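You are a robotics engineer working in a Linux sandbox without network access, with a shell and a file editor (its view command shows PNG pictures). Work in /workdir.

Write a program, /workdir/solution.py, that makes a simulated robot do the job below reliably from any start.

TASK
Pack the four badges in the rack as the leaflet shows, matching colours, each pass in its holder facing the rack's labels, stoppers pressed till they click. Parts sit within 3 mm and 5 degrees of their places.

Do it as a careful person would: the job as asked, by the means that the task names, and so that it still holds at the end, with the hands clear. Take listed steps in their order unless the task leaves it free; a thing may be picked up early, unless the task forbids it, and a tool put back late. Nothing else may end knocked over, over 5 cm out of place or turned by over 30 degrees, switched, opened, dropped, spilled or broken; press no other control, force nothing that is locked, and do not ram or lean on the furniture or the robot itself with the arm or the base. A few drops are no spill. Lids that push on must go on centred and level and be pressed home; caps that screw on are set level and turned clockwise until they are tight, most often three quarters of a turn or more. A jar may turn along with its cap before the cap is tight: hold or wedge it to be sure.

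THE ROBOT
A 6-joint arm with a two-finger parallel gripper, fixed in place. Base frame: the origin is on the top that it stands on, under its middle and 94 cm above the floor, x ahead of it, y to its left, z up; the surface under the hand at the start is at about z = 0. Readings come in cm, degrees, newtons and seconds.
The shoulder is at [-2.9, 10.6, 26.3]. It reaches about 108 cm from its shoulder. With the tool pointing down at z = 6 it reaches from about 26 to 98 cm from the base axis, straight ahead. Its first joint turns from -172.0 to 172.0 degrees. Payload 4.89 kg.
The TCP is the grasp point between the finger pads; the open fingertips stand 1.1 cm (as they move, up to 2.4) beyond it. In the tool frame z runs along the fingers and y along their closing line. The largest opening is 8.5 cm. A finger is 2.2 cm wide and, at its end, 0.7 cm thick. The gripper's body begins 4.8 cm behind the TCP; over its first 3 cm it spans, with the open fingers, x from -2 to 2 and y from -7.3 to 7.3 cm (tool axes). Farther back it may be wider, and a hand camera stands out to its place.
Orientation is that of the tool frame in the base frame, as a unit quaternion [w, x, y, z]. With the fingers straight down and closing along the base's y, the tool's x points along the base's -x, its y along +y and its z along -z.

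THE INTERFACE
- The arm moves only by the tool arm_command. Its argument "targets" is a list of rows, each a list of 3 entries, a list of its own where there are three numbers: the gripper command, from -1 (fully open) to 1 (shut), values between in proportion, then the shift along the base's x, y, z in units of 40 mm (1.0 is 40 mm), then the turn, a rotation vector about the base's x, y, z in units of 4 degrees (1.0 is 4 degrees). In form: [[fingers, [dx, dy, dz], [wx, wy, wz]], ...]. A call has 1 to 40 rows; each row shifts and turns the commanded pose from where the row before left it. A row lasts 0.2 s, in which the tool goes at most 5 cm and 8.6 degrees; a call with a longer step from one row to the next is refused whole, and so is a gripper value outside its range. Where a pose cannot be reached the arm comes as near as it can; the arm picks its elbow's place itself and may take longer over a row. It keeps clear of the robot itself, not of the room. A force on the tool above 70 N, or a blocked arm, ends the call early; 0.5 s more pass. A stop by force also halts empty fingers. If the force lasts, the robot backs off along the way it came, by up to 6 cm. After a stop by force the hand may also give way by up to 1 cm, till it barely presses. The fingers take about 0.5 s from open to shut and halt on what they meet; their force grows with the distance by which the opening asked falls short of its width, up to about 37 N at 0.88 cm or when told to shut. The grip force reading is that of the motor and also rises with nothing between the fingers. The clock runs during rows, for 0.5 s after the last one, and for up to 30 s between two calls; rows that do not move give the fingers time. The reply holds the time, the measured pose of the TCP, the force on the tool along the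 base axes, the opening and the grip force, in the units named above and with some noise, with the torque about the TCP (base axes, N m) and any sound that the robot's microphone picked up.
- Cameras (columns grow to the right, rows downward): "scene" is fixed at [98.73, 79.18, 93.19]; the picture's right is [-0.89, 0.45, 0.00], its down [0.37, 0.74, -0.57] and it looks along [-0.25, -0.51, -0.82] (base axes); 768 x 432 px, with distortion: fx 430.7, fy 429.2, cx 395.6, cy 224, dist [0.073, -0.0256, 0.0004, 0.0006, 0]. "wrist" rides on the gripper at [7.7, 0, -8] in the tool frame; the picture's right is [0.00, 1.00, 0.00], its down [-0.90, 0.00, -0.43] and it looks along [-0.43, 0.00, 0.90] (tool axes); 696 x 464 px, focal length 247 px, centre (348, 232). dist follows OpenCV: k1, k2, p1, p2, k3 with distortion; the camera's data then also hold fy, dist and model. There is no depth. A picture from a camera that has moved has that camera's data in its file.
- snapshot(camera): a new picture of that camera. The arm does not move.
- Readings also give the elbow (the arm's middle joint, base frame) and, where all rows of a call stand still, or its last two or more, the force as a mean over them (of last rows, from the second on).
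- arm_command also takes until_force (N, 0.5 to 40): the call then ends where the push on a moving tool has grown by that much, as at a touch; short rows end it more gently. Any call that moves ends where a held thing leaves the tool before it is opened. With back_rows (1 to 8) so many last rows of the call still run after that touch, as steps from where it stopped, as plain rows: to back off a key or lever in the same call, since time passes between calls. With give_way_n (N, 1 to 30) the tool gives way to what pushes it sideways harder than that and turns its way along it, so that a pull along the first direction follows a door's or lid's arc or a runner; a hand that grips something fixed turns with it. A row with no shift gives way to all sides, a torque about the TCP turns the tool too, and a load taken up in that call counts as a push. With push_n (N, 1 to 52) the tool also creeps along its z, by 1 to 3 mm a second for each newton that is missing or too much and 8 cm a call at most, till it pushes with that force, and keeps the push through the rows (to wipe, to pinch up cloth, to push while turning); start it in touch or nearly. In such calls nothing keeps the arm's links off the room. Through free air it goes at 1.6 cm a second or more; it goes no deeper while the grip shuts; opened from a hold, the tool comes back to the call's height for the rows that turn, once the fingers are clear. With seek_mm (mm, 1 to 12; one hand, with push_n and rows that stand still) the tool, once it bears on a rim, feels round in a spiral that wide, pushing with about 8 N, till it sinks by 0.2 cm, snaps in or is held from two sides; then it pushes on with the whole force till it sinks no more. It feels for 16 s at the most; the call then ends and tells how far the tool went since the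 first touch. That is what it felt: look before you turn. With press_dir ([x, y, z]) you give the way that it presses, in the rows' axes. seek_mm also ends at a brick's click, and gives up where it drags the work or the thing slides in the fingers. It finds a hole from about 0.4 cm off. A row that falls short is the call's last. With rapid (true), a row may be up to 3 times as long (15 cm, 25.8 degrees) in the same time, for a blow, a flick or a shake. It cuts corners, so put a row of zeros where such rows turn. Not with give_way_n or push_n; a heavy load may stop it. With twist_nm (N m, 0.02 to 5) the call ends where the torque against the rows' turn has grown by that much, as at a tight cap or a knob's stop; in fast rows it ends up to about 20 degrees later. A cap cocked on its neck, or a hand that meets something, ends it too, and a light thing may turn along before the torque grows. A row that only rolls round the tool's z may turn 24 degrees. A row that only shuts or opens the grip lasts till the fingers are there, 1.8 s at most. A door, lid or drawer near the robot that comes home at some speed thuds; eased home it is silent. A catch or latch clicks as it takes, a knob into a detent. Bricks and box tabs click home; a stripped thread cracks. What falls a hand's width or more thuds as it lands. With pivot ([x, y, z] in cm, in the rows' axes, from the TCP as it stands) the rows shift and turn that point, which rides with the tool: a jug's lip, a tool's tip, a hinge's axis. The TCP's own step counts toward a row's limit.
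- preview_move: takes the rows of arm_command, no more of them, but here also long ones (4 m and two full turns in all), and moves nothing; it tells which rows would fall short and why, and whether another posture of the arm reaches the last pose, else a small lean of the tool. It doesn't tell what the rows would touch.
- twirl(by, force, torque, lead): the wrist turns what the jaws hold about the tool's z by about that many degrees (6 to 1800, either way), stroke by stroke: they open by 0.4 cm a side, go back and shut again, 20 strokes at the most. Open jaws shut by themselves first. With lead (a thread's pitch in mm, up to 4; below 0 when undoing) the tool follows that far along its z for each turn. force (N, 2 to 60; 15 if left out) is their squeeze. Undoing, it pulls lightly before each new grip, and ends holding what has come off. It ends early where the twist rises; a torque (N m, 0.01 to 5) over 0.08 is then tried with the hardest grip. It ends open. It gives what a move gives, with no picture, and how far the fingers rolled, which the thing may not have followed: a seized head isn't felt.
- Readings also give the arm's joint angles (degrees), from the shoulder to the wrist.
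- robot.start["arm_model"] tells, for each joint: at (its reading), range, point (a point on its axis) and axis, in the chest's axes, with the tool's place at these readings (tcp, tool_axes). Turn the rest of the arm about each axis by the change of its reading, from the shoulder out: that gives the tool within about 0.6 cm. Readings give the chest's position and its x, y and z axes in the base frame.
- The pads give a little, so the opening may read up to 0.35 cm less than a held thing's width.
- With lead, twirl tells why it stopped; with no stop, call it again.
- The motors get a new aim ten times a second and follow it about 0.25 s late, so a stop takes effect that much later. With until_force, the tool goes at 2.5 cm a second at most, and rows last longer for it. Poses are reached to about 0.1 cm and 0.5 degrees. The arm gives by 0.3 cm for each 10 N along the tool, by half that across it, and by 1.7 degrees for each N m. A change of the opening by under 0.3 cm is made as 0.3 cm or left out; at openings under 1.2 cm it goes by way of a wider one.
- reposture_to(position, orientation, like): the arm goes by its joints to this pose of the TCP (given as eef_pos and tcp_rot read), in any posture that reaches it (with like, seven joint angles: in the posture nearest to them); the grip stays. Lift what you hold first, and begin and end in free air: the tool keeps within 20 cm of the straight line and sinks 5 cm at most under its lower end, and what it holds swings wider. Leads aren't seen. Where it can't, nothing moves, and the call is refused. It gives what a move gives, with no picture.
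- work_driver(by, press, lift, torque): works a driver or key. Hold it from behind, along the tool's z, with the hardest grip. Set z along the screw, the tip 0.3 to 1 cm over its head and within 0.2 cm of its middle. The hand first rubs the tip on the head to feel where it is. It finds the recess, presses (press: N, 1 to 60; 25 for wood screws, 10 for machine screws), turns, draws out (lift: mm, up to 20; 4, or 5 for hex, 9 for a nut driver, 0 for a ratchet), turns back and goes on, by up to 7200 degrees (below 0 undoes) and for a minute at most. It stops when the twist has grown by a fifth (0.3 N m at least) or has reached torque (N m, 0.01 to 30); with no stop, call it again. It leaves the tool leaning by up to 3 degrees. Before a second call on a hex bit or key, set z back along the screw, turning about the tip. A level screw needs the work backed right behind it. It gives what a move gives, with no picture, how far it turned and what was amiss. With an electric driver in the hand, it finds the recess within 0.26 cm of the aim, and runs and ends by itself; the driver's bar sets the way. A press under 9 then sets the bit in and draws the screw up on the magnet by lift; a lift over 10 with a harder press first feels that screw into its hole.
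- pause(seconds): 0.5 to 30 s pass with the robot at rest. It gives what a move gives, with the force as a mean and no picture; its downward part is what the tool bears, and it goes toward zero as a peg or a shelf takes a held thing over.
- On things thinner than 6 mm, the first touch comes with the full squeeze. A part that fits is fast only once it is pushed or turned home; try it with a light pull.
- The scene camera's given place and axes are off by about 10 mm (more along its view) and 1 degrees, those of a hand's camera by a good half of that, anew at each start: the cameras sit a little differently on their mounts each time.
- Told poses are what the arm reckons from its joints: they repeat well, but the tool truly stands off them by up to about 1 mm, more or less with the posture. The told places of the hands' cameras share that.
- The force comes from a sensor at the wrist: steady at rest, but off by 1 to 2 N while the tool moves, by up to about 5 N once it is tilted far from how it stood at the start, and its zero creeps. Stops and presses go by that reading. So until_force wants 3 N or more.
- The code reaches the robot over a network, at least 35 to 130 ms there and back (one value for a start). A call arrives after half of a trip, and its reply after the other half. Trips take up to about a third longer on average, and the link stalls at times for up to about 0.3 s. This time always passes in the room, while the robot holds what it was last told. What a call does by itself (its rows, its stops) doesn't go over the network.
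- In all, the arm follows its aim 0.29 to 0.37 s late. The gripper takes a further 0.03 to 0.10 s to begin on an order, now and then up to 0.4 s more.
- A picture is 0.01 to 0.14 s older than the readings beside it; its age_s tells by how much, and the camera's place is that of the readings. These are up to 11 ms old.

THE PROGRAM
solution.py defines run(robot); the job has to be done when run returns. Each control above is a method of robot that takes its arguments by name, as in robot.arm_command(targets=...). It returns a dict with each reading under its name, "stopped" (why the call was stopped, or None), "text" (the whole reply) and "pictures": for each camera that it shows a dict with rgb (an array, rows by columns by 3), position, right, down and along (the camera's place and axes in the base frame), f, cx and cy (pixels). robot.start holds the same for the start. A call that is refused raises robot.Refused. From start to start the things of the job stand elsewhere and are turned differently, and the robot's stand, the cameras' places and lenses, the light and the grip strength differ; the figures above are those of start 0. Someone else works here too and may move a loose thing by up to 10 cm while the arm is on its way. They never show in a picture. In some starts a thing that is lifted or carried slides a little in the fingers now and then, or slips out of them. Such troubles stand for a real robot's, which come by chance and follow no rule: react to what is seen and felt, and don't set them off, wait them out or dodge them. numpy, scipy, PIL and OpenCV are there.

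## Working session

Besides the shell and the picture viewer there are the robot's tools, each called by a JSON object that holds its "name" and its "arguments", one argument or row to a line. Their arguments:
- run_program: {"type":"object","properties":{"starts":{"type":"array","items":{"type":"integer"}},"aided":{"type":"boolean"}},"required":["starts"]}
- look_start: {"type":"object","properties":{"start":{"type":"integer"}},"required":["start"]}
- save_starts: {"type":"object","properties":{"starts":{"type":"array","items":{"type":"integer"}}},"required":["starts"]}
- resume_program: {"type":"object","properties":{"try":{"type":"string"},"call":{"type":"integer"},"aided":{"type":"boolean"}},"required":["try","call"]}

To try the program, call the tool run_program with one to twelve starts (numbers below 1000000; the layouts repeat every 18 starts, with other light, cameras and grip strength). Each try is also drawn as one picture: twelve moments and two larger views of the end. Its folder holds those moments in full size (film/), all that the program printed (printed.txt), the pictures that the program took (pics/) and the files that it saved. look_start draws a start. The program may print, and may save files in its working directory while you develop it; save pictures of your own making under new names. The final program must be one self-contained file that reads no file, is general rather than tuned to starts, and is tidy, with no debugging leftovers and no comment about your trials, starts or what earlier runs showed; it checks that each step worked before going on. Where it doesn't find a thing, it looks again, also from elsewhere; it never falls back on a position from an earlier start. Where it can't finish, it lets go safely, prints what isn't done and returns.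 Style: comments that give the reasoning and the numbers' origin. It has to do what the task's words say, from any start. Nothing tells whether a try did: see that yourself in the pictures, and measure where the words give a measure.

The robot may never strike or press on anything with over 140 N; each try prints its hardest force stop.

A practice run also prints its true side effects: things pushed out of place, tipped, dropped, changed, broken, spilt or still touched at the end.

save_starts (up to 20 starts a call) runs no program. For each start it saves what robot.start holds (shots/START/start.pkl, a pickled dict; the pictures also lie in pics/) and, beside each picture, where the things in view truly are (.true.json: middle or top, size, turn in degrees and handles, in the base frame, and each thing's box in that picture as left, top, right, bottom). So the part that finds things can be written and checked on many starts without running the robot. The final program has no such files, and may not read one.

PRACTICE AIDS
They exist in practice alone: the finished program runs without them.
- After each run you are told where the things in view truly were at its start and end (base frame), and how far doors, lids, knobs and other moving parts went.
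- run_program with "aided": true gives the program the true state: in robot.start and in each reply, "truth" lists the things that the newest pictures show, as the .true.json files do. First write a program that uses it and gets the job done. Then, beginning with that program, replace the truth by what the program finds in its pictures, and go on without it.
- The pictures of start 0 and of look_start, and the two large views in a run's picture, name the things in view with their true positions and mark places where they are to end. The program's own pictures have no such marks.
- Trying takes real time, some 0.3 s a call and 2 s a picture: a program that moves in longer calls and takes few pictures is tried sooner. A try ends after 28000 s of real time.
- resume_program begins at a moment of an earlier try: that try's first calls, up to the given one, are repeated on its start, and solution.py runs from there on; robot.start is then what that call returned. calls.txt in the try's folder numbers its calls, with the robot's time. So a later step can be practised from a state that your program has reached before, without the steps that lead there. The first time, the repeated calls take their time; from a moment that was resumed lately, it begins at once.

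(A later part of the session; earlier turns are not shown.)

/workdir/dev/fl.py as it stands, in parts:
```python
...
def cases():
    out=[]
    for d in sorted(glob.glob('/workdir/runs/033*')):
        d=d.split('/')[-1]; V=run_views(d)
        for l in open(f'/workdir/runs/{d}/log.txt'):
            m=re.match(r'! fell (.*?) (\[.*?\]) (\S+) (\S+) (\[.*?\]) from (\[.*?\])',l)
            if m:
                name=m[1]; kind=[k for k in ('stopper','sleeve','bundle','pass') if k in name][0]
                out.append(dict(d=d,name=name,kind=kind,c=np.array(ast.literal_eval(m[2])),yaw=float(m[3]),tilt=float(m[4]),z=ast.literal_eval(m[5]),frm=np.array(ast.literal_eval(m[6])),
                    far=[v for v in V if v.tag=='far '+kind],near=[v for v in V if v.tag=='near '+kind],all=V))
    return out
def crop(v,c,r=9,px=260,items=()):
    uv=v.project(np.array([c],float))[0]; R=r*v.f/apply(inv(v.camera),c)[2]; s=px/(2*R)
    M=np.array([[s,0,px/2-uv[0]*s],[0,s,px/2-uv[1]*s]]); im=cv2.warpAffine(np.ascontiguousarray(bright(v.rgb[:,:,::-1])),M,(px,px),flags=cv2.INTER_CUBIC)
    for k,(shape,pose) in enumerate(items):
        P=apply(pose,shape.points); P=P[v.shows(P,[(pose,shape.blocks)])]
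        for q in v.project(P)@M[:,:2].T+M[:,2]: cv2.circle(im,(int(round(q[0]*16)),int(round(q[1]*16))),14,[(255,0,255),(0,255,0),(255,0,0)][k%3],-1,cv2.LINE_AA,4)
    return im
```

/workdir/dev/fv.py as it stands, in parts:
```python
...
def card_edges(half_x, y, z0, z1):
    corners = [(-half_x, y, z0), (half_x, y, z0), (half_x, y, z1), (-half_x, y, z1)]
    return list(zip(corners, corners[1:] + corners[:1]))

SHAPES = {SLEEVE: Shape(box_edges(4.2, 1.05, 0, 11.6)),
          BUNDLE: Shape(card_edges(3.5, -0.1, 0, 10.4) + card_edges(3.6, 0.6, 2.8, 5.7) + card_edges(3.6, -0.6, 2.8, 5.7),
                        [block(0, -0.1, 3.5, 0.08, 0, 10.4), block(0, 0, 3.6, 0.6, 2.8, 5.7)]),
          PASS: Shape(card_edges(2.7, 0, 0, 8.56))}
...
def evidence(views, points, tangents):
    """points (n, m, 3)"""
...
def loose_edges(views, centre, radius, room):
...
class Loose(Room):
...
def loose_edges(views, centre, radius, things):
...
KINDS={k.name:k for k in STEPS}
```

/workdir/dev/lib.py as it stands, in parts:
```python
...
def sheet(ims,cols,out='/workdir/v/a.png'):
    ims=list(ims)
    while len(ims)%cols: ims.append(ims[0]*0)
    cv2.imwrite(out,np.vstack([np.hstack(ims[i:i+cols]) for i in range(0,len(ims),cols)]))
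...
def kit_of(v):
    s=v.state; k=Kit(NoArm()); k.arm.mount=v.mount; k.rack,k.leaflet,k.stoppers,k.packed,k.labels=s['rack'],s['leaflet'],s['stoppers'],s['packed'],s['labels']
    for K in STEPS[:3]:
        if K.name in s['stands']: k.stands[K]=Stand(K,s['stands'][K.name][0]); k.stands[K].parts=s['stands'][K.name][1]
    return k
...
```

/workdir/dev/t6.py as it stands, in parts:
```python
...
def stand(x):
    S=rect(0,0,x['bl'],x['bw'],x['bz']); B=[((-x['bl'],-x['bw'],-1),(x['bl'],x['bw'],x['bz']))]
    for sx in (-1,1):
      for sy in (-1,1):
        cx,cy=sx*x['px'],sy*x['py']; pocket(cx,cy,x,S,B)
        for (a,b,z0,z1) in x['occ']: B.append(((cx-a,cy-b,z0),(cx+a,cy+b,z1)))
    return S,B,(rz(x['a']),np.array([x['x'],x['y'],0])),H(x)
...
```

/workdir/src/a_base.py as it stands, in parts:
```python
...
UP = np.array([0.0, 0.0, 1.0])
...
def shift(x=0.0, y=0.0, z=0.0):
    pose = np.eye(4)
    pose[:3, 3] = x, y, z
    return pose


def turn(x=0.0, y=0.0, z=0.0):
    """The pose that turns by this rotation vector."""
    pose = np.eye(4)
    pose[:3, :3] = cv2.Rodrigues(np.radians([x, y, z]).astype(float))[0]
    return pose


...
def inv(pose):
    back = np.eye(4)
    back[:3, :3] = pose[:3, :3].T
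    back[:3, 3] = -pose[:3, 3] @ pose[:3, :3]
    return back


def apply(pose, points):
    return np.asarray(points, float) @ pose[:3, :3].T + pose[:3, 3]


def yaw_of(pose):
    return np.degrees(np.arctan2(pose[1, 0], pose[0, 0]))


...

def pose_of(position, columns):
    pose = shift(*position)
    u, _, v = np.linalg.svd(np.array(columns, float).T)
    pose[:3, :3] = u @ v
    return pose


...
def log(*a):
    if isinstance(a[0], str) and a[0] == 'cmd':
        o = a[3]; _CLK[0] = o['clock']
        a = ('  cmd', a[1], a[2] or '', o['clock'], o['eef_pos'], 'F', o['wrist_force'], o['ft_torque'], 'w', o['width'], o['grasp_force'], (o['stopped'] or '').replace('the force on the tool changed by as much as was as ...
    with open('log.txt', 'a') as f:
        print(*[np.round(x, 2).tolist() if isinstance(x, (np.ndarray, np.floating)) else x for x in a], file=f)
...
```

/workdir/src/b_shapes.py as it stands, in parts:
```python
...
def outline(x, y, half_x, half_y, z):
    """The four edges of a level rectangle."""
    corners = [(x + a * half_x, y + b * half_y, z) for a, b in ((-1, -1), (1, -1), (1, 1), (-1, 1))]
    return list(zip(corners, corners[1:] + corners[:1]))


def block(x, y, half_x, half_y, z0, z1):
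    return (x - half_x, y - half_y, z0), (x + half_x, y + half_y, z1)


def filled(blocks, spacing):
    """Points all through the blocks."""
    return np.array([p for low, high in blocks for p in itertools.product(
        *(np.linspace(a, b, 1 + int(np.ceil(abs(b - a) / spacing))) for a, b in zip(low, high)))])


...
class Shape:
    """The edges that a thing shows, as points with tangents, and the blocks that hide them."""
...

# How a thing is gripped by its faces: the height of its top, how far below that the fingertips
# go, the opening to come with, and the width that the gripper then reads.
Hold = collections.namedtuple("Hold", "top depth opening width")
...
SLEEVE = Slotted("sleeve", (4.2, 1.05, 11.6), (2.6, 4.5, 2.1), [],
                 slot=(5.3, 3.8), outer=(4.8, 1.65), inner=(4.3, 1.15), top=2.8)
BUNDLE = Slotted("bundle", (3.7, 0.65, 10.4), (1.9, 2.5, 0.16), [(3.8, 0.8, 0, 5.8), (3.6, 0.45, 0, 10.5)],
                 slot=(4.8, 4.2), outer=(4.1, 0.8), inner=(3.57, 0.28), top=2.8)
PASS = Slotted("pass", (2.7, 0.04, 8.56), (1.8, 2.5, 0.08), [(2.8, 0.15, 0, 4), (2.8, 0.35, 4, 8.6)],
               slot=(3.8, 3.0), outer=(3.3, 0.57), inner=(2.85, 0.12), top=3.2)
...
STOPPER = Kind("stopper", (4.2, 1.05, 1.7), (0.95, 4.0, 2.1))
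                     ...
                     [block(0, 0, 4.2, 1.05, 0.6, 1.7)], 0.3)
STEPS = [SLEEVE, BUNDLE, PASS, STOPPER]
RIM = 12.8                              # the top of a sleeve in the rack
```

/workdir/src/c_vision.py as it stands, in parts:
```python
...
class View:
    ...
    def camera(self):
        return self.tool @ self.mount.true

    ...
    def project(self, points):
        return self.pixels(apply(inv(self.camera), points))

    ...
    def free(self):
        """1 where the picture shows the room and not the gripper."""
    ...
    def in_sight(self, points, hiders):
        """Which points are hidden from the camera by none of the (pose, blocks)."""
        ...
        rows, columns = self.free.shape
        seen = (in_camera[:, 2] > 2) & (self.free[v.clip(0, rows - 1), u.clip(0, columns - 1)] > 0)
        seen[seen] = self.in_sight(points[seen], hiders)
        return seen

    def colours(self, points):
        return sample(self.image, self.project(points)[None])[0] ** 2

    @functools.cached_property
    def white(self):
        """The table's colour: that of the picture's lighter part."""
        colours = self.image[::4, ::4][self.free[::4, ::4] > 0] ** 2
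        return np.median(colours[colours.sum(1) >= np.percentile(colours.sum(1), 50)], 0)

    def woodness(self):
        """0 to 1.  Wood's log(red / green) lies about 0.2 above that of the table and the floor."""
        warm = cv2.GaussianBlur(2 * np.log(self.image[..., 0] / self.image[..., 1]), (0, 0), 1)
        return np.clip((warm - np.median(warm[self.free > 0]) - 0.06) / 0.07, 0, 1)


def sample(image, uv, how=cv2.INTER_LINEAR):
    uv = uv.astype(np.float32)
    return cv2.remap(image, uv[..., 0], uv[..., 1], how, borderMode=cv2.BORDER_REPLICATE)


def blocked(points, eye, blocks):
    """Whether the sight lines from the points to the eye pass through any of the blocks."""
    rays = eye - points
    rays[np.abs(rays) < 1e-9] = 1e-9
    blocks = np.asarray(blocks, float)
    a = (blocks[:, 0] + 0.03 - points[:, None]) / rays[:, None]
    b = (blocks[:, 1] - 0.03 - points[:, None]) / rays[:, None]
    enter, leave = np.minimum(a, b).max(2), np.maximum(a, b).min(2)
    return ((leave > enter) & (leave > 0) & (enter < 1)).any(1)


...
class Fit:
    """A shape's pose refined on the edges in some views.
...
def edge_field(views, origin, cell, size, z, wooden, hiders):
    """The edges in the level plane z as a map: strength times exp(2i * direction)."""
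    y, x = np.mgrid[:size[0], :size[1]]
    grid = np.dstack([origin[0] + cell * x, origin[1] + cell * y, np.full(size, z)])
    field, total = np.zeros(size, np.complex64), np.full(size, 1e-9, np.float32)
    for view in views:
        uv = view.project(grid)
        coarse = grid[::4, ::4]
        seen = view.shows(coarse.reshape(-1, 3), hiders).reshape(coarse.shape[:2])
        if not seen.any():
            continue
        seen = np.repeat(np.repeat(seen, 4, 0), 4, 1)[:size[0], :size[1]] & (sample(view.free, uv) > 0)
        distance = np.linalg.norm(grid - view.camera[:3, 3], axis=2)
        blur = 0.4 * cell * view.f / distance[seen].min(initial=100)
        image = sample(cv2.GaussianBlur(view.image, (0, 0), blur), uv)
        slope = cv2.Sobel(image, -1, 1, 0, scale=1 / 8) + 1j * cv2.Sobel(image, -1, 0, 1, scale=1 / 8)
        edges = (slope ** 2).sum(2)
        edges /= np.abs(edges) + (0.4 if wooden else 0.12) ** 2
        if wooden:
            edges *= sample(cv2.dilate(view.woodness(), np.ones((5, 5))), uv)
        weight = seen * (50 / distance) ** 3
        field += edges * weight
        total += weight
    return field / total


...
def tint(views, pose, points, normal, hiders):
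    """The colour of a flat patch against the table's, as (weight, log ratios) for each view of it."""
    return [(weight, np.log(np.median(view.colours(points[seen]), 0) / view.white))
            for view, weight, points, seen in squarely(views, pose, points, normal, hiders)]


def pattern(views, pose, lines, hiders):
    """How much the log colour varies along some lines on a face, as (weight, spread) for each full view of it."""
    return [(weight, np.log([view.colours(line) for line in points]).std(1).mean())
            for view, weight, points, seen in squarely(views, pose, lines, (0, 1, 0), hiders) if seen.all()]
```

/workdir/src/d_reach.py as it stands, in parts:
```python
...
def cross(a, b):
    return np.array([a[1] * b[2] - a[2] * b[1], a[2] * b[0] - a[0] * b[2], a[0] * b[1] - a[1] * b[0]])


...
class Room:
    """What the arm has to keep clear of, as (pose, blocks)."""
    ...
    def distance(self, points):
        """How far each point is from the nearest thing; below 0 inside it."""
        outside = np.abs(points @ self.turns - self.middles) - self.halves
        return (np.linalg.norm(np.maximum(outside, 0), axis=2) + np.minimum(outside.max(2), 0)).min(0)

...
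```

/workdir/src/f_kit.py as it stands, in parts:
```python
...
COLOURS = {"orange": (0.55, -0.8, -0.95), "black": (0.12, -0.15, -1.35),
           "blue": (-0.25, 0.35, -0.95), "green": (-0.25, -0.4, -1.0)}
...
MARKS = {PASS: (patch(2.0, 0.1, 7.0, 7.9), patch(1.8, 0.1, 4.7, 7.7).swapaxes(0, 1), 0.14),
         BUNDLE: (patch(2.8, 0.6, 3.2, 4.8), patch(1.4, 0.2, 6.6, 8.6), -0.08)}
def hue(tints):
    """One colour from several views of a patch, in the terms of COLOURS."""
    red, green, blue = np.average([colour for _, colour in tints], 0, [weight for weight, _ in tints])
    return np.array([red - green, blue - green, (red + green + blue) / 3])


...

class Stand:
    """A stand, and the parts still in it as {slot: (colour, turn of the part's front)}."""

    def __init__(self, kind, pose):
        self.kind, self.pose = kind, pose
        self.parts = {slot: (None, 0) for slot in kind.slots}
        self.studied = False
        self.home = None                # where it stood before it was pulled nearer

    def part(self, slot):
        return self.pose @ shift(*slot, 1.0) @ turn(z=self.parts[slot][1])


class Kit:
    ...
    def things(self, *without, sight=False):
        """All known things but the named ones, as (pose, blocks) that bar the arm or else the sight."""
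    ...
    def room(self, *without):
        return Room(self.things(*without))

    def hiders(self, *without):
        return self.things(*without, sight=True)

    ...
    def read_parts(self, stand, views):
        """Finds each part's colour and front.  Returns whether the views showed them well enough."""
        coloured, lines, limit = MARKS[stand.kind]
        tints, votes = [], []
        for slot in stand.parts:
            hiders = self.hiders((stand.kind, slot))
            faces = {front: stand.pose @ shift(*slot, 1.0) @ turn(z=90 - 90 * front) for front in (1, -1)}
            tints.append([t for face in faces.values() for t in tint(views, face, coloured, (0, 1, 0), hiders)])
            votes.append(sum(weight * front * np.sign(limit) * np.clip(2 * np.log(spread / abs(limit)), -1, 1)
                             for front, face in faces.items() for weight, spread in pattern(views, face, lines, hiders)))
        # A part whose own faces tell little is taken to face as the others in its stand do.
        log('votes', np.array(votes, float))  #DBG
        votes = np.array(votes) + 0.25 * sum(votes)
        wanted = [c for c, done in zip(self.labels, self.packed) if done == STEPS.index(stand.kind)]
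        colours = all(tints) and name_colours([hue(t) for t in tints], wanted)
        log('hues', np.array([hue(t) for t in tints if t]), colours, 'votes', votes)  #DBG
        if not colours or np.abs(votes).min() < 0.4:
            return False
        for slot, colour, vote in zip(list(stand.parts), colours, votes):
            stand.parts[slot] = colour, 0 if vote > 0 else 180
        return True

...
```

View /workdir/v/a.png

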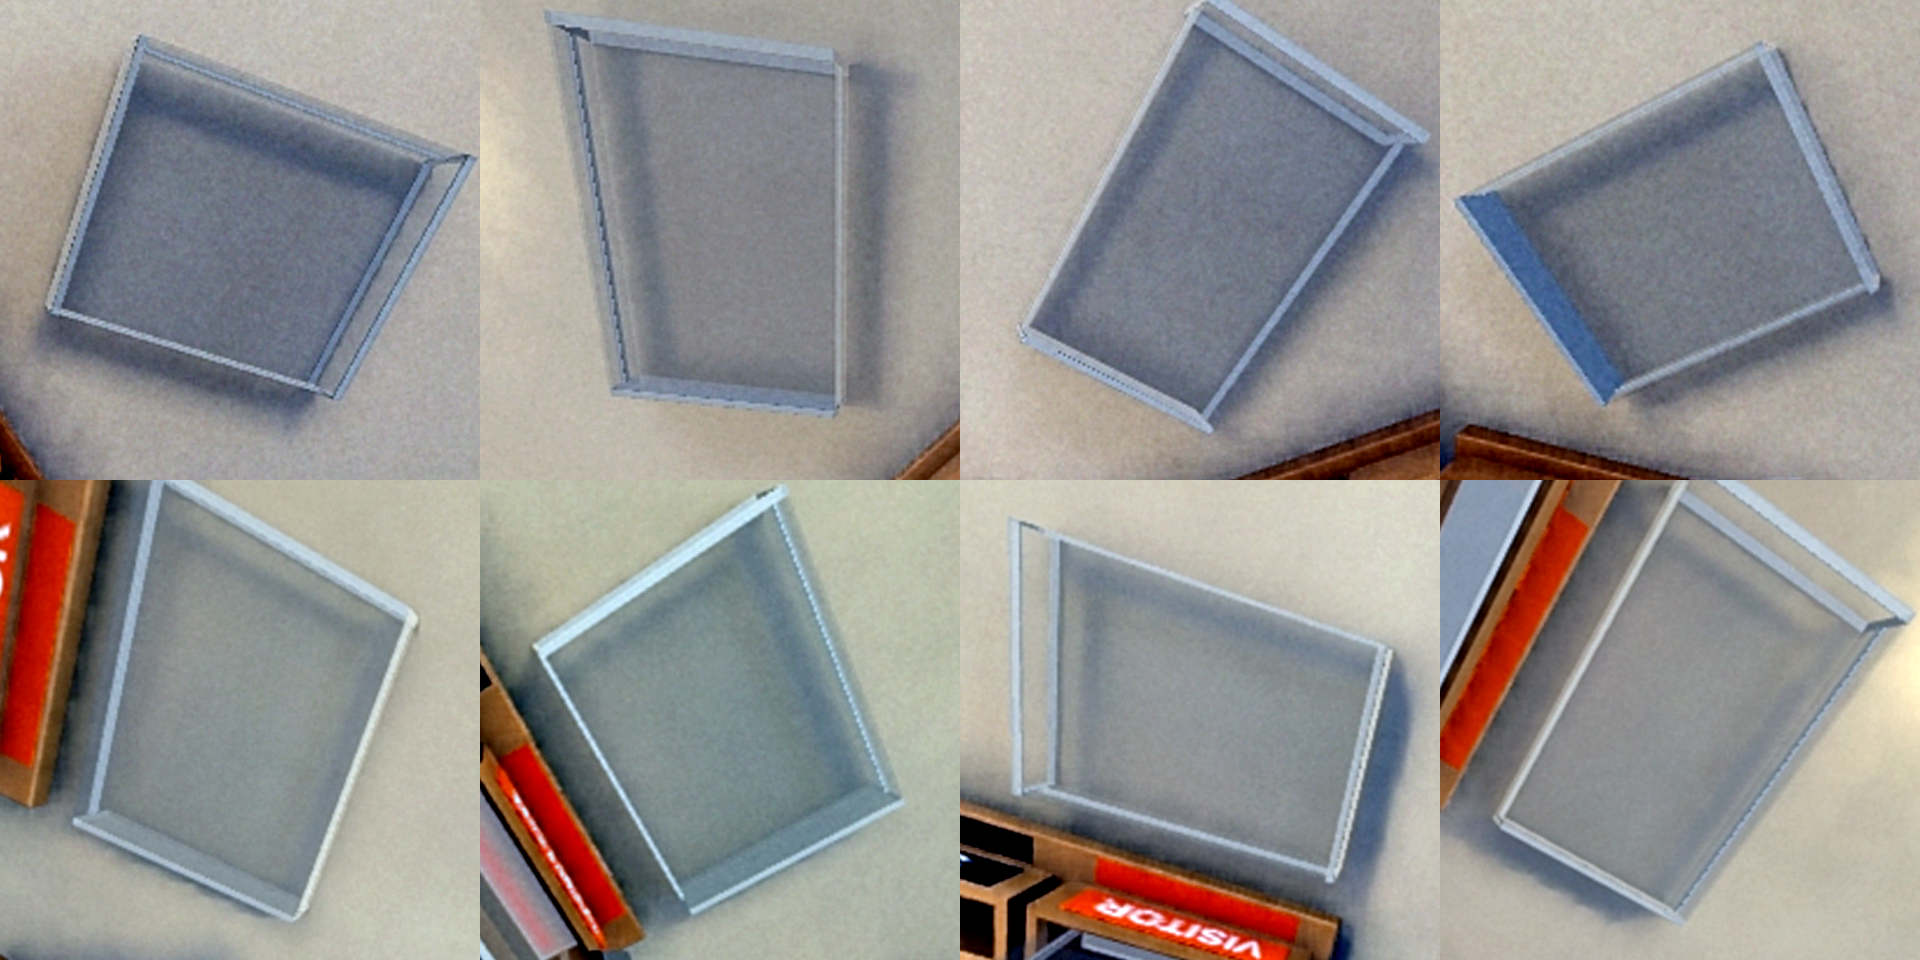

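```bash
cd /workdir/dev; cat >> fv.py <<'E'

import os
VAR=int(os.environ.get('VAR',0))
_se=[card_edges(4.2,0,0.5,11.1)[1::2], card_edges(4.2,0,0.5,11.1)[1::2]+card_edges(3.95,0,0.5,11.1)[1::2], card_edges(4.1,0,0.5,11.1)[1::2]][VAR%3]
SHAPES[SLEEVE]=Shape(_se+outline(0,0,4.2,1.05,0)+outline(0,0,4.2,1.05,11.6)+(outline(0,0,4.2,1.05,11.25) if VAR>2 else []))

def find_loose(views, kind, centre, radius, things, hiders, show=False):
    ends, _, _ = loose_edges(views, centre, radius, things)
    shape = SHAPES[kind]; room = Loose(things)
    half_x, half_y, height = kind.size
    if kind is BUNDLE: half_x, half_y = 3.5, 0
    rough = shape if kind is not BUNDLE else Shape(card_edges(3.5, 0, 0, 10.4))
    ways = np.array([turn(x=roll) @ way for roll in range(0, 360, 8)
            for way in (shift(half_x, half_y), shift(half_x, -half_y), turn(y=90) @ shift(half_x))])
    poses = []
    for a, b in [*ends, *ends[:, ::-1]]:
        x = (b - a) / np.linalg.norm(b - a); y = np.cross(x, (0.3, 0.5, 0.8)); y /= np.linalg.norm(y)
        poses.append(pose_of(a, [x, y, np.cross(x, y)]) @ ways)
    poses = np.concatenate(poses)
    points = rough.points[::2] @ poses[:, :3, :3].swapaxes(1, 2) + poses[:, None, :3, 3]
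    ok = (points[..., 2].min(1) > -0.5) & (points[..., 2].min(1) < 4.5)
    poses, points = poses[ok], points[ok]
    ev = evidence(views, points, rough.tangents[::2] @ poses[:, :3, :3].swapaxes(1, 2))
    along = np.abs(rough.tangents[::2, 0]) > 0.7
    score = ev[:, along].mean(1) + ev[:, ~along].mean(1)
    fits = []; tried = []
    def fit(pose):
        f=Fit(views, shape, pose, (1, 1, 1, 10, 10, 10), (4, 3, 2, 2), hiders); P=apply(f.pose,shape.points)
        f.merit=f.support*np.sqrt(sum(len(m.points) for m in f.matches)/len(views)/len(P))*(room.distance(P)>-0.1).mean()*(P[:,2].min()>-0.3)
        return f
    for i in np.argsort(-score):
        if (room.distance(points[i]) > -0.2).mean() > 0.6 and all(np.linalg.norm(points[i].mean(0) - p) > 0.5 for p in tried):
            tried.append(points[i].mean(0))
            for pose in [poses[i]] + [poses[i] @ shift(z=kind.size[2]) @ turn(y=180)] * (kind is not PASS):
                fits.append(fit(pose))
            if len(tried) == 25: break
    rng=np.random.default_rng(0); mid=shift(z=height/2)
    for rounds in range(2):
        fits.sort(key=lambda f: -f.merit)
        fits+=[fit(f.pose@mid@shift(*rng.normal(0,0.25,3))@turn(*rng.normal(0,4,3))@inv(mid)) for f in fits[:4] for _ in range(5)]
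    return sorted(fits, key=lambda f: -f.merit)
def end_blue(views,pose,hiders):
    out=[]
    for z in (0.1,11.5):
        P=filled([block(0,0,3,0.4,z,z)],0.4); T=tint(views,pose,P,UP,hiders)+tint(views,pose,P,-UP,hiders)
        out.append(hue(T) if T else np.full(3,np.nan))
    return np.array(out)
E
cat > f4.py <<'E'
from fl import *
exec(open('fv.py').read())
C=[c for c in cases() if c['kind'] in sys.argv[2]]; ims=[]
for c in C:
    V=sum((c[w] for w in sys.argv[1].split('+')),[]); kit=kit_of(V[0]); t=time.time(); K=KINDS[c['kind']]
    F=find_loose(V,K,c['frm'] if 'far' in sys.argv[1] else c['c'],25,kit.things(),kit.hiders(*range(4)))
    e=[np.linalg.norm(apply(f.pose,(0,0,K.size[2]/2))-c['c']) for f in F]; good=[i for i,x in enumerate(e) if x<0.7]; bad=[i for i,x in enumerate(e) if x>2]
    print(c['d'][9:],c['kind'],len(V),'%.0fs'%(time.time()-t),'err %.2f sup %.2f mer %.2f tilt %.0f/%.0f'%(e[0],F[0].support,F[0].merit,np.degrees(np.arccos(F[0].pose[2,2])),c['tilt']),'good',good[:1],np.array([F[i].merit for i in good[:1]]),'bad',np.array([F[i].merit for i in bad[:1]]),end_blue(V,F[0].pose,kit.hiders()).ravel() if K is SLEEVE else '',round(yaw_of(F[0].pose)))
    ims.append(crop(c['near'][-1],c['c'],px=250,items=[(SHAPES[K],F[0].pose)]))
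sheet(ims,8)
E
(for v in 0 1 2; do echo VAR $v; VAR=$v python f4.py far+near sleeve; done > o1.txt &  for v in 3 4 5; do echo VAR $v; VAR=$v python f4.py far+near sleeve; done > o2.txt; wait); cat o1.txt o2.txt
```

```text
VAR 0
36 sleeve 7 10s err 0.25 sup 0.63 mer 0.59 tilt 91/90 good [0] [0.59] bad [0.25] [-0.02  0.02 -0.09 -0.08  0.14 -0.26] 44
37 sleeve 7 11s err 0.27 sup 0.57 mer 0.56 tilt 89/90 good [0] [0.56] bad [0.25] [-0.09  0.14 -0.11 -0.04  0.04 -0.13] -119
39 sleeve 7 10s err 0.18 sup 0.45 mer 0.45 tilt 92/90 good [0] [0.45] bad [0.22] [-0.02  0.03 -0.2  -0.07  0.12 -0.11] 87
40 sleeve 7 12s err 0.66 sup 0.63 mer 0.61 tilt 84/90 good [0] [0.61] bad [0.46] [ 0.01 -0.   -0.04 -0.03  0.07 -0.13] -88
VAR 1
36 sleeve 7 12s err 0.06 sup 0.82 mer 0.77 tilt 90/90 good [0] [0.77] bad [0.22] [-0.02  0.03 -0.14 -0.09  0.14 -0.26] 43
37 sleeve 7 10s err 0.13 sup 0.59 mer 0.57 tilt 91/90 good [0] [0.57] bad [0.24] [-0.04  0.04 -0.13 -0.09  0.14 -0.11] 61
39 sleeve 7 13s err 0.26 sup 0.44 mer 0.43 tilt 89/90 good [0] [0.43] bad [0.19] [-0.04  0.06 -0.19 -0.07  0.12 -0.12] -94
40 sleeve 7 13s err 0.60 sup 0.64 mer 0.62 tilt 85/90 good [0] [0.62] bad [0.45] [ 0.    0.   -0.04 -0.04  0.09 -0.1 ] -89
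VAR 2
36 sleeve 7 9s err 0.18 sup 0.77 mer 0.72 tilt 91/90 good [0] [0.72] bad [0.26] [-0.02  0.02 -0.09 -0.09  0.14 -0.26] 43
37 sleeve 7 10s err 0.31 sup 0.57 mer 0.55 tilt 89/90 good [0] [0.55] bad [0.27] [-0.09  0.13 -0.11 -0.03  0.04 -0.12] -118
39 sleeve 7 10s err 0.26 sup 0.45 mer 0.44 tilt 88/90 good [0] [0.44] bad [0.22] [-0.04  0.06 -0.19 -0.07  0.13 -0.12] -93
40 sleeve 7 12s err 0.28 sup 0.67 mer 0.65 tilt 90/90 good [0] [0.65] bad [0.44] [ 0.01 -0.   -0.05 -0.04  0.07 -0.17] 91
VAR 3
VAR 4
36 sleeve 7 16s err 0.16 sup 0.75 mer 0.70 tilt 89/90 good [0] [0.7] bad [0.2] [-0.08  0.14 -0.27 -0.01  0.02 -0.09] -137
37 sleeve 7 14s err 0.25 sup 0.59 mer 0.57 tilt 88/90 good [0] [0.57] bad [0.24] [-0.09  0.13 -0.11 -0.03  0.04 -0.12] -118
39 sleeve 7 13s err 0.25 sup 0.42 mer 0.41 tilt 88/90 good [0] [0.41] bad [0.21] [-0.04  0.06 -0.18 -0.07  0.13 -0.12] -93
40 sleeve 7 30s err 0.19 sup 0.67 mer 0.66 tilt 88/90 good [0] [0.66] bad [0.46] [ 0.    0.   -0.04 -0.04  0.07 -0.17] 91
VAR 5
36 sleeve 7 13s err 0.17 sup 0.68 mer 0.65 tilt 91/90 good [0] [0.65] bad [0.21] [-0.02  0.02 -0.09 -0.09  0.14 -0.26] -138
37 sleeve 7 11s err 0.28 sup 0.59 mer 0.57 tilt 89/90 good [0] [0.57] bad [0.24] [-0.09  0.14 -0.11 -0.04  0.04 -0.08] -119
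39 sleeve 7 15s err 0.11 sup 0.40 mer 0.40 tilt 90/90 good [0] [0.4] bad [0.22] [-0.02  0.04 -0.21 -0.07  0.13 -0.11] -93
40 sleeve 7 13s err 0.25 sup 0.69 mer 0.68 tilt 89/90 good [0] [0.68] bad [0.45] [ 0.    0.   -0.05 -0.04  0.07 -0.17] 91bash:  8358 Killed                     VAR=$v python f4.py far+near sleeve
```

```bash
cd /workdir/dev; sed -i "s/,all=V))/))/" fl.py; (VAR=4 python f4.py far+near bundle > o1.txt; VAR=4 python f4.py far+near pass >> o1.txt) ; cat o1.txt
```

```text
36 bundle 7 8s err 0.16 sup 0.71 mer 0.51 tilt 91/90 good [0] [0.51] bad [0.26]  113
37 bundle 7 9s err 0.10 sup 0.61 mer 0.46 tilt 88/90 good [0] [0.46] bad [0.22]  -150
39 bundle 7 8s err 0.07 sup 0.54 mer 0.36 tilt 36/35 good [0] [0.36] bad [0.25]  -95
42 bundle 7 7s err 0.23 sup 0.72 mer 0.57 tilt 89/90 good [0] [0.57] bad [0.31]  55
47 bundle 7 8s err 0.19 sup 0.65 mer 0.48 tilt 90/90 good [0] [0.48] bad [0.27]  116
48 bundle 7 9s err 0.33 sup 0.65 mer 0.40 tilt 18/19 good [0] [0.4] bad [0.31]  116
50 bundle 7 9s err 0.12 sup 0.65 mer 0.45 tilt 65/67 good [0] [0.45] bad [0.34]  134
36 pass 7 6s err 2.21 sup 0.60 mer 0.51 tilt 153/27 good [2] [0.48] bad [0.51]  85
39 pass 7 7s err 3.16 sup 0.50 mer 0.45 tilt 95/16 good [1] [0.45] bad [0.45]  175
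42 pass 7 4s err 14.81 sup 0.56 mer 0.46 tilt 82/14 good [] [] bad [0.46]  147
47 pass 7 4s err 12.53 sup 0.54 mer 0.54 tilt 57/12 good [56] [0.12] bad [0.54]  44
50 pass 7 5s err 0.09 sup 0.94 mer 0.61 tilt 78/102 good [0] [0.61] bad [0.42]  -129
```

```bash
cd /workdir; cp -r src /workdir/data/src_before_stray; python - <<'E'
import re
def sub(f,a,b,n=1):
    s=open(f).read(); assert s.count(a)>=1,(f,a); assert n!=1 or s.count(a)==1,(f,a,s.count(a)); open(f,'w').write(s.replace(a,b))
B='src/b_shapes.py'
sub(B,'''def block(x, y''','''def face_outline(half_x, y, z0, z1):
    """The four edges of an upright rectangle: foot, side, top, side."""
    corners = [(-half_x, y, z0), (half_x, y, z0), (half_x, y, z1), (-half_x, y, z1)]
    return list(zip(corners, corners[1:] + corners[:1]))


def block(x, y''')
sub(B,'''# How a thing is gripped by its faces: the height of its top, how far below that the fingertips
# go, the opening to come with, and the width that the gripper then reads.''','''# How a thing is gripped: the height of its top, how far below that the fingertips go, the
# opening to come with, and the width that the gripper then reads.''')
sub(B,'''STEPS = [SLEEVE, BUNDLE, PASS, STOPPER]
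''','''STEPS = [SLEEVE, BUNDLE, PASS, STOPPER]
# What shows of a part that has fallen: a sleeve's floor, rim and side seams; a holder's plate and
# the lanyard wound round it; a pass's outline.
FALLEN = {SLEEVE: Shape([edge for z in (0, 11.25, 11.6) for edge in outline(0, 0, 4.2, 1.05, z)]
                        + face_outline(4.2, 0, 0.5, 11.1)[1::2] + face_outline(3.95, 0, 0.5, 11.1)[1::2]),
          BUNDLE: Shape(face_outline(3.5, -0.1, 0, 10.4)
                        + face_outline(3.6, 0.6, 2.8, 5.7) + face_outline(3.6, -0.6, 2.8, 5.7),
                        [block(0, -0.1, 3.5, 0.08, 0, 10.4), block(0, 0, 3.6, 0.6, 2.8, 5.7)]),
          PASS: Shape(face_outline(2.7, 0, 0, 8.56))}
# A lying part can only be gripped across its width, with the fingertips just off the table.
# That would buckle a pass.
ACROSS = {SLEEVE: Hold(1.05, 1.55, 8.5, 8.4), BUNDLE: Hold(0.65, 1.2, 8.5, 7.0)}
''')
C='src/c_vision.py'
sub(C,'''    def woodness(self):''','''    @functools.cached_property
    def edges(self):
        """Each pixel's edge as its strength, 0 to 1, times the cosine and sine of twice its direction."""
        edges = doubled_slopes(self.image, 0.05 + self.grain)
        return cv2.GaussianBlur(np.dstack([edges.real, edges.imag]), (0, 0), 1.0) * self.free[..., None]

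    def woodness(self):''')
sub(C,'''def blocked(points''','''def doubled_slopes(image, faint):
    """exp(2i * direction) of the image's slope, fading out where that is under faint."""
    slope = cv2.Sobel(image, -1, 1, 0, scale=1 / 8) + 1j * cv2.Sobel(image, -1, 0, 1, scale=1 / 8)
    doubled = (slope ** 2).sum(2)
    return doubled / (np.abs(doubled) + faint ** 2)


def blocked(points''')
sub(C,'''        slope = cv2.Sobel(image, -1, 1, 0, scale=1 / 8) + 1j * cv2.Sobel(image, -1, 0, 1, scale=1 / 8)
        edges = (slope ** 2).sum(2)
        edges /= np.abs(edges) + (0.4 if wooden else 0.12) ** 2
''','''        edges = doubled_slopes(image, 0.4 if wooden else 0.12)
''')
A='src/a_base.py'
sub(A,'''def pose_of(position''','''def unit(vectors):
    return vectors / (np.linalg.norm(vectors, axis=-1, keepdims=True) + 1e-12)


def above(tool, distance):
    """The tool drawn back, as steeply up as the plane of its pads allows."""
    return shift(*distance * unit(UP - tool[2, 1] * tool[:3, 1])) @ tool


def pose_of(position''')
E
cat > src/dd_fallen.py <<'E'

# ------------------------------------------------------------------- seeing a fallen part

def on_edges(views, points, tangents):
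    """How well each point, of rows of them, lies on an edge along its tangent in all views: up to 1."""
    total = count = 0
    for view in views:
        uv = view.project(points)
        way = unit(view.project(points + 0.1 * tangents) - uv) @ (1, -1j)
        total = total - (sample(view.edges, uv) @ (1, 1j) * way ** 2).real
        count = count + sample(view.free, uv)
    return total / np.maximum(count, 2.5)       # two views can agree by chance


def straight_edges(view, things):
    """The rays to both ends of each straight edge in a view, less the edges of the known things."""
    grey = np.uint8(np.clip(view.image.mean(2) * 15, 0, 255))
    lines = cv2.createLineSegmentDetector(quant=0.7).detect(grey)[0].reshape(-1, 2, 2)
    lines = lines[(np.linalg.norm(lines[:, 0] - lines[:, 1], axis=1) > 12) & sample(view.free, lines).all(1)]
    rays = np.dstack([(lines - view.centre) / view.f, np.ones((len(lines), 2))]) @ view.camera[:3, :3].T
    for pose, blocks in things:
        inside = ~view.in_sight(view.camera[:3, 3] + 150 * rays.mean(1), [(pose, np.add(blocks, [[-0.5], [0.5]]))])
        parallel = np.abs(unit(np.cross(rays[:, 0], rays[:, 1])) @ pose[:3, :3]).min(1) < 0.04
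        rays = rays[~(inside & parallel)]
    return rays


def distinct(rows, scores, room, spare, count):
    """Indices of the best rows of points that lie mostly clear of the known things, and apart."""
    kept = []
    for k in np.argsort(-scores):
        if (len(kept) < count and (room.distance(rows[k]) > spare).mean() > 0.6
                and all(np.linalg.norm((rows[k] - rows[other]).mean(0)) > 0.6 for other in kept)):
            kept.append(k)
    return kept


def loose_edges(views, things, centre, radius):
    """The ends, in space, of edges that many views agree on and that belong to no known thing."""
    found = [np.zeros((0, 2, 3))]
    seen = [(view.camera[:3, 3], straight_edges(view, things)) for view in views]
    for (eye, rays), (other_eye, others) in itertools.permutations(seen, 2):
        # Each edge in one view is cut with the plane of each edge in the other.
        normal = unit(np.cross(others[:, 0], others[:, 1]))
        slant = np.einsum("aek,bk->abe", rays, normal) + 1e-12
        ends = eye + rays[:, None] * ((normal @ (other_eye - eye))[:, None] / slant)[..., None]
        middle, length = ends.mean(2), np.linalg.norm(ends[:, :, 0] - ends[:, :, 1], axis=2)
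        overlap = np.einsum("abek,bk->abe", np.cross(others, (middle - other_eye)[:, :, None]), normal) * (1, -1) > 0
        sound = overlap & (np.abs(slant) > 0.1) & (ends[..., 2] > 0) & (ends[..., 2] < 15)
        found.append(ends[sound.all(2) & (length > 2.5) & (length < 12.5)
                          & (np.linalg.norm(middle - centre, axis=2) < radius)])
    ends = np.concatenate(found)[:30000]        # the most rows that OpenCV samples at once
    if not len(ends):
        return ends
    rows, way = np.linspace(ends[:, 0], ends[:, 1], 12, axis=1)[:, 1:-1], ends[:, 1:] - ends[:, :1]
    scores = on_edges(views, rows, unit(way)).mean(1) * np.linalg.norm(way, axis=(1, 2)) ** 0.25
    return ends[distinct(rows, scores, Room(things), 0.1, 40)]


def guess_fallen(views, kind, things, centre, radius):
    """Likely poses of a part: it is laid against each loose edge and swung round it."""
    half_x, half_y, height = (3.5, 0, BUNDLE.size[2]) if kind is BUNDLE else kind.size
    swings = np.array([turn(x=angle) @ corner for angle in range(0, 360, 8)
                       for corner in (shift(half_x, half_y), shift(half_x, -half_y), turn(y=90) @ shift(half_x))])
    edges = loose_edges(views, things, centre, radius)
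    poses = np.reshape([pose_of(a, [b - a, np.cross(UP, b - a), np.cross(b - a, np.cross(UP, b - a))]) @ swings
                        for a, b in [*edges, *edges[:, ::-1]]], (-1, 4, 4))
    if not len(poses):
        return []
    shape = Shape(face_outline(half_x, 0, 0, height)) if kind is BUNDLE else FALLEN[kind]
    turns, along = poses[:, :3, :3].swapaxes(1, 2), np.abs(shape.tangents[::2, 0]) > 0.7
    rows = shape.points[::2] @ turns + poses[:, None, :3, 3]
    hits = on_edges(views, rows, shape.tangents[::2] @ turns)
    resting = np.abs(rows[..., 2].min(1) - 2) < 2.5     # on the table, a stand or the rack's walls
    scores = (hits[:, along].mean(1) + hits[:, ~along].mean(1)) * resting
    return [pose @ end for pose in poses[distinct(rows, scores, Room(things), -0.2, 25)]
            for end in (np.eye(4), upended(kind))]


def upended(kind):
    return shift(z=kind.size[2]) @ turn(y=180)


def fit_fallen(views, kind, guesses, room, hiders, likeness):
    """(merit, pose) of the best fit in all six freedoms.  A fit loses merit for what is hidden
    of it, for reaching into other things, and by likeness(pose), 0 to 1."""
    shape, middle = FALLEN[kind], shift(z=kind.size[2] / 2)

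    def judged(guess):
        fit = Fit(views, shape, guess, (1, 1, 1, 10, 10, 10), (4, 3, 2, 2), hiders)
        shown = sum(len(match.points) for match in fit.matches) / len(views) / len(shape.points)
        distance = room.distance(apply(fit.pose, shape.points))
        return fit.support * np.sqrt(shown) * (distance > -0.15).mean() * likeness(fit.pose), fit.pose

    fits = [judged(guess) for guess in guesses]
    # Edges side by side trap a fit, so the best ones start again from a little way off.
    for nudges in np.random.default_rng(0).normal(0, (0.25,) * 3 + (4,) * 3, (2, 5, 6)):
        fits += [judged(pose @ middle @ shift(*nudge[:3]) @ turn(*nudge[3:]) @ inv(middle))
                 for _, pose in sorted(fits, key=lambda fit: -fit[0])[:4] for nudge in nudges]
    return max(fits, key=lambda fit: fit[0], default=(0, None))
E
cat build.py; python - <<'E'
def sub(f,a,b,n=1):
    s=open(f).read(); assert s.count(a)>=1,(f,a); assert n!=1 or s.count(a)==1,(f,a,s.count(a)); open(f,'w').write(s.replace(a,b))
K='src/f_kit.py'
sub(K,'''class Stand:''','''def part_tints(views, kind, pose, hiders):
    """The tints of a part's coloured patch, on both of its faces."""
    return [t for side in (0, 180) for t in tint(views, pose @ turn(z=side), MARKS[kind][0], (0, 1, 0), hiders)]


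def facing(views, kind, pose, hiders):
    """Above 0 if a part's front is where the pose has it, below if its back is; a close look counts about 1."""
    _, lines, limit = MARKS[kind]
    return sum(weight * front * np.sign(limit) * np.clip(2 * np.log(spread / abs(limit)), -1, 1) for front in (1, -1)
               for weight, spread in pattern(views, pose @ turn(z=90 - 90 * front), lines, hiders))


def likeness(views, kind, colour, pose, hiders):
    """How much the colours at a pose look like those of the part, 0 to 1."""
    if kind in MARKS:
        tints = part_tints(views, kind, pose, hiders)
        # Lightness counts less: it changes as the part turns to the lamp.
        return np.exp(-np.sum(((hue(tints) - COLOURS[colour]) * (1, 1, 0.5)) ** 2)) if tints else 0.3
    # A sleeve's floor is bluer than its open mouth, by 0.1 or more.
    ends = [[t for side in (UP, -UP) for t in tint(views, pose, filled([block(0, 0, 3, 0.4, z, z)], 0.4), side, hiders)]
            for z in (0.1, 11.5)]
    return 0.5 if not all(ends) or (hue(ends[0]) - hue(ends[1])) @ (-1, 1, 0) < 0 else 1


class Stray:
    """A part that has fallen."""

    def __init__(self, kind, colour, pose):
        self.kind, self.colour, self.pose = kind, colour, pose


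class Stand:''')
sub(K,'''        coloured, lines, limit = MARKS[stand.kind]
        tints, votes = [], []
        for slot in stand.parts:
            hiders = self.hiders((stand.kind, slot))
            faces = {front: stand.pose @ shift(*slot, 1.0) @ turn(z=90 - 90 * front) for front in (1, -1)}
            tints.append([t for face in faces.values() for t in tint(views, face, coloured, (0, 1, 0), hiders)])
            votes.append(sum(weight * front * np.sign(limit) * np.clip(2 * np.log(spread / abs(limit)), -1, 1)
                             for front, face in faces.items() for weight, spread in pattern(views, face, lines, hiders)))
''','''        parts = [(views, stand.kind, stand.pose @ shift(*slot, 1.0), self.hiders((stand.kind, slot)))
                 for slot in stand.parts]
        tints, votes = [part_tints(*part) for part in parts], [facing(*part) for part in parts]
''')
E
cat > dev/f6.py <<'E'
from fl import *
KINDS={k.name:k for k in STEPS}
C=[c for c in cases() if c['kind'] in sys.argv[2]]; ims=[]
for c in C:
    V=sum((c[w] for w in sys.argv[1].split('+')),[]); kit=kit_of(V[0]); t=time.time(); K=KINDS[c['kind']]
    col={'ora':'orange','pre':'green','sta':'black'}.get(c['name'][:3]); H=kit.hiders(*range(4))
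    G=guess_fallen(V,K,kit.things(),c['frm'] if 'far' in sys.argv[1] else c['c'],25)
    m,p=fit_fallen(V,K,G,kit.room(),H,lambda p:likeness(V,K,col,p,H))
    print(c['d'][9:],c['kind'],len(V),'%.0fs'%(time.time()-t),'err %.2f mer %.2f like %.2f tilt %.0f/%.0f'%(np.linalg.norm(apply(p,(0,0,K.size[2]/2))-c['c']),m,likeness(V,K,col,p,H),np.degrees(np.arccos(p[2,2])),c['tilt']),'low %.2f'%apply(p,FALLEN[K].points)[:,2].min(),'front up %.1f vote %.1f'%(p[2,1],facing(V,K,p,H)) if col else '',round(yaw_of(p)),c['yaw'])
E
cd dev; (python f6.py far+near sleeve,bundle,pass > o1.txt & python f6.py far sleeve,bundle,pass > o2.txt; wait); cat o1.txt o2.txt
```

```text
import glob,re,sys
def build(debug=True,extra=''):
    t=''.join(open(f).read() for f in sorted(glob.glob('/workdir/src/*.py')))
    if not debug:
        t=re.sub(r'(?ms)^[ \t]*#DBG\{\n.*?^[ \t]*#DBG\}\n','',t)
        t=''.join(l for l in t.splitlines(True) if '#DBG' not in l)
    return t+extra
if __name__=='__main__':
    extra=open(sys.argv[2]).read() if len(sys.argv)>2 else ''
    open('/workdir/solution.py','w').write(build(sys.argv[1]!='final',extra))
36 sleeve 7 14s err 0.04 mer 0.76 like 1.00 tilt 89/90 low -0.03  -137 43.0
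36 bundle 7 8s err 0.11 mer 0.31 like 0.62 tilt 91/90 low 0.00 front up 1.0 vote 12.3 -67 113.0
36 pass 7 10s err 0.77 mer 0.41 like 0.91 tilt 154/27 low 1.77 front up -0.0 vote 0.0 -95 85.0
37 sleeve 7 20s err 0.24 mer 0.56 like 1.00 tilt 89/90 low 0.03  -119 61.0
37 bundle 7 10s err 0.12 mer 0.27 like 0.56 tilt 89/90 low -0.28 front up 1.0 vote 12.5 -150 30.0
39 sleeve 7 19s err 0.10 mer 0.42 like 1.00 tilt 88/90 low 0.02  -93 -93.0
39 bundle 7 14s err 0.15 mer 0.36 like 0.95 tilt 35/35 low 0.15 front up 0.6 vote 7.6 -92 87.0
39 pass 7 9s err 2.40 mer 0.52 like 0.93 tilt 87/16 low 4.10 front up 0.3 vote 4.0 6 90.0
40 sleeve 7 17s err 0.35 mer 0.61 like 1.00 tilt 93/90 low 0.03  -89 -88.0
42 bundle 7 11s err 0.17 mer 0.27 like 0.48 tilt 89/90 low -0.14 front up -1.0 vote -13.0 55 55.0
42 pass 7 8s err 14.65 mer 0.57 like 0.91 tilt 165/14 low 4.20 front up 0.3 vote -1.6 -95 46.0
47 bundle 7 8s err 0.18 mer 0.32 like 0.67 tilt 90/90 low 0.16 front up -0.0 vote 2.1 124 126.0
47 pass 7 8s err 10.01 mer 0.38 like 0.70 tilt 91/12 low 2.61 front up 0.1 vote -0.5 -45 52.0
48 bundle 7 8s err 0.23 mer 0.27 like 0.63 tilt 19/19 low 1.18 front up -0.0 vote 3.5 -61 119.0
50 bundle 7 11s err 0.10 mer 0.33 like 0.72 tilt 67/67 low 0.26 front up -0.9 vote 14.4 -46 135.0
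50 pass 7 10s err 0.09 mer 0.51 like 0.81 tilt 102/102 low 0.12 front up 0.3 vote -3.3 -129 -128.0
36 sleeve 3 8s err 28.89 mer 0.48 like 1.00 tilt 85/90 low 3.66  25 43.0
36 bundle 3 3s err 0.08 mer 0.49 like 0.97 tilt 89/90 low -0.06 front up 1.0 vote 0.3 -67 113.0
36 pass 3 4s err 14.90 mer 0.51 like 0.81 tilt 100/27 low 3.81 front up 0.1 vote -0.3 -125 85.0
37 sleeve 3 6s err 0.43 mer 0.56 like 1.00 tilt 88/90 low -0.35  -119 61.0
37 bundle 3 4s err 0.10 mer 0.34 like 0.64 tilt 91/90 low -0.13 front up -1.0 vote -0.9 31 30.0
39 sleeve 3 8s err 0.15 mer 0.44 like 1.00 tilt 89/90 low 0.03  -93 -93.0
39 bundle 3 6s err 1.13 mer 0.39 like 0.97 tilt 27/35 low 0.50 front up 0.5 vote 0.0 -94 87.0
39 pass 3 5s err 10.32 mer 0.52 like 0.97 tilt 171/16 low 0.00 front up 0.1 vote -0.2 -176 90.0
40 sleeve 3 11s err 0.37 mer 0.72 like 1.00 tilt 94/90 low -0.12  -89 -88.0
42 bundle 3 7s err 10.38 mer 0.26 like 0.72 tilt 12/90 low 0.37 front up 0.1 vote -0.1 53 55.0
42 pass 3 6s err 14.60 mer 0.67 like 0.90 tilt 165/14 low 4.09 front up -0.3 vote 0.3 85 46.0
47 bundle 3 5s err 0.19 mer 0.33 like 0.60 tilt 90/90 low 0.18 front up -0.0 vote 0.1 111 126.0
47 pass 3 4s err 22.76 mer 0.57 like 0.91 tilt 6/12 low 1.93 front up -0.1 vote -0.2 -166 52.0
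48 bundle 3 5s err 3.07 mer 0.26 like 0.86 tilt 71/19 low -0.72 front up 0.1 vote -0.3 110 119.0
50 bundle 3 7s err 0.18 mer 0.41 like 0.76 tilt 68/67 low 0.22 front up -0.9 vote 2.2 -45 135.0
50 pass 3 5s err 0.14 mer 0.53 like 0.92 tilt 101/102 low 0.08 front up 0.3 vote -0.3 -129 -128.0
```

```bash
cd /workdir; python - <<'E'
def sub(f,a,b,n=1):
    s=open(f).read(); assert s.count(a)>=1,(f,a); assert n!=1 or s.count(a)==1,(f,a,s.count(a)); open(f,'w').write(s.replace(a,b))
K='src/f_kit.py'
sub(K,'''        # Lightness counts less: it changes as the part turns to the lamp.
        return np.exp(-np.sum(((hue(tints) - COLOURS[colour]) * (1, 1, 0.5)) ** 2)) if tints else 0.3
''','''        # Turned up to the lamp, a colour looks up to twice as strong.
        return max(np.exp(-np.sum((hue(tints) - np.multiply(COLOURS[colour], (k, k, 1))) ** 2))
                   for k in (1, 1.5, 2)) if tints else 0.3
''')
E
cd dev; cat >> f6.py <<'E'
    if np.linalg.norm(apply(p,(0,0,K.size[2]/2))-c['c'])>2:
        ims+=[crop(v,apply(p,(0,0,K.size[2]/2)),px=220,items=[(FALLEN[K],p)]) for v in V[:3]]
sheet(ims,9,'/workdir/v/%s.png'%sys.argv[1])
E
(python f6.py far+near pass > o1.txt & python f6.py far sleeve,bundle,pass > o2.txt; wait); cat o1.txt o2.txt | cut -c1-70; python -c "
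import cv2,numpy as np
cv2.imwrite('../v/a.png',np.vstack([cv2.imread('../v/far+near.png'),cv2.imread('../v/far.png')]))"
```

```text
36 pass 7 11s err 0.35 mer 0.49 like 0.90 tilt 27/27 low 1.43 front up
39 pass 7 9s err 2.40 mer 0.52 like 0.93 tilt 87/16 low 4.10 front up 
42 pass 7 9s err 14.65 mer 0.55 like 0.89 tilt 165/14 low 4.20 front u
47 pass 7 8s err 20.49 mer 0.32 like 0.95 tilt 10/12 low 0.56 front up
50 pass 7 10s err 0.09 mer 0.57 like 0.91 tilt 102/102 low 0.12 front 
36 sleeve 3 8s err 28.89 mer 0.48 like 1.00 tilt 85/90 low 3.66  25 43
36 bundle 3 4s err 0.08 mer 0.47 like 0.94 tilt 89/90 low -0.06 front 
36 pass 3 4s err 1.54 mer 0.54 like 0.83 tilt 17/27 low 0.83 front up 
37 sleeve 3 7s err 0.43 mer 0.56 like 1.00 tilt 88/90 low -0.35  -119 
37 bundle 3 4s err 0.10 mer 0.50 like 0.94 tilt 91/90 low -0.15 front 
39 sleeve 3 8s err 0.15 mer 0.44 like 1.00 tilt 89/90 low 0.03  -93 -9
39 bundle 3 5s err 1.13 mer 0.38 like 0.97 tilt 27/35 low 0.51 front u
39 pass 3 4s err 5.37 mer 0.51 like 0.97 tilt 33/16 low 2.66 front up 
40 sleeve 3 7s err 0.37 mer 0.72 like 1.00 tilt 94/90 low -0.12  -89 -
42 bundle 3 5s err 0.30 mer 0.42 like 0.87 tilt 90/90 low -0.49 front 
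42 pass 3 4s err 14.60 mer 0.64 like 0.87 tilt 165/14 low 4.09 front u
47 bundle 3 6s err 0.19 mer 0.33 like 0.59 tilt 90/90 low 0.18 front u
47 pass 3 3s err 22.76 mer 0.56 like 0.90 tilt 6/12 low 1.93 front up 
48 bundle 3 4s err 3.07 mer 0.25 like 0.86 tilt 71/19 low -0.72 front 
50 bundle 3 4s err 0.18 mer 0.52 like 0.97 tilt 68/67 low 0.22 front u
50 pass 3 4s err 0.14 mer 0.56 like 0.98 tilt 79/102 low 0.09 front up
```

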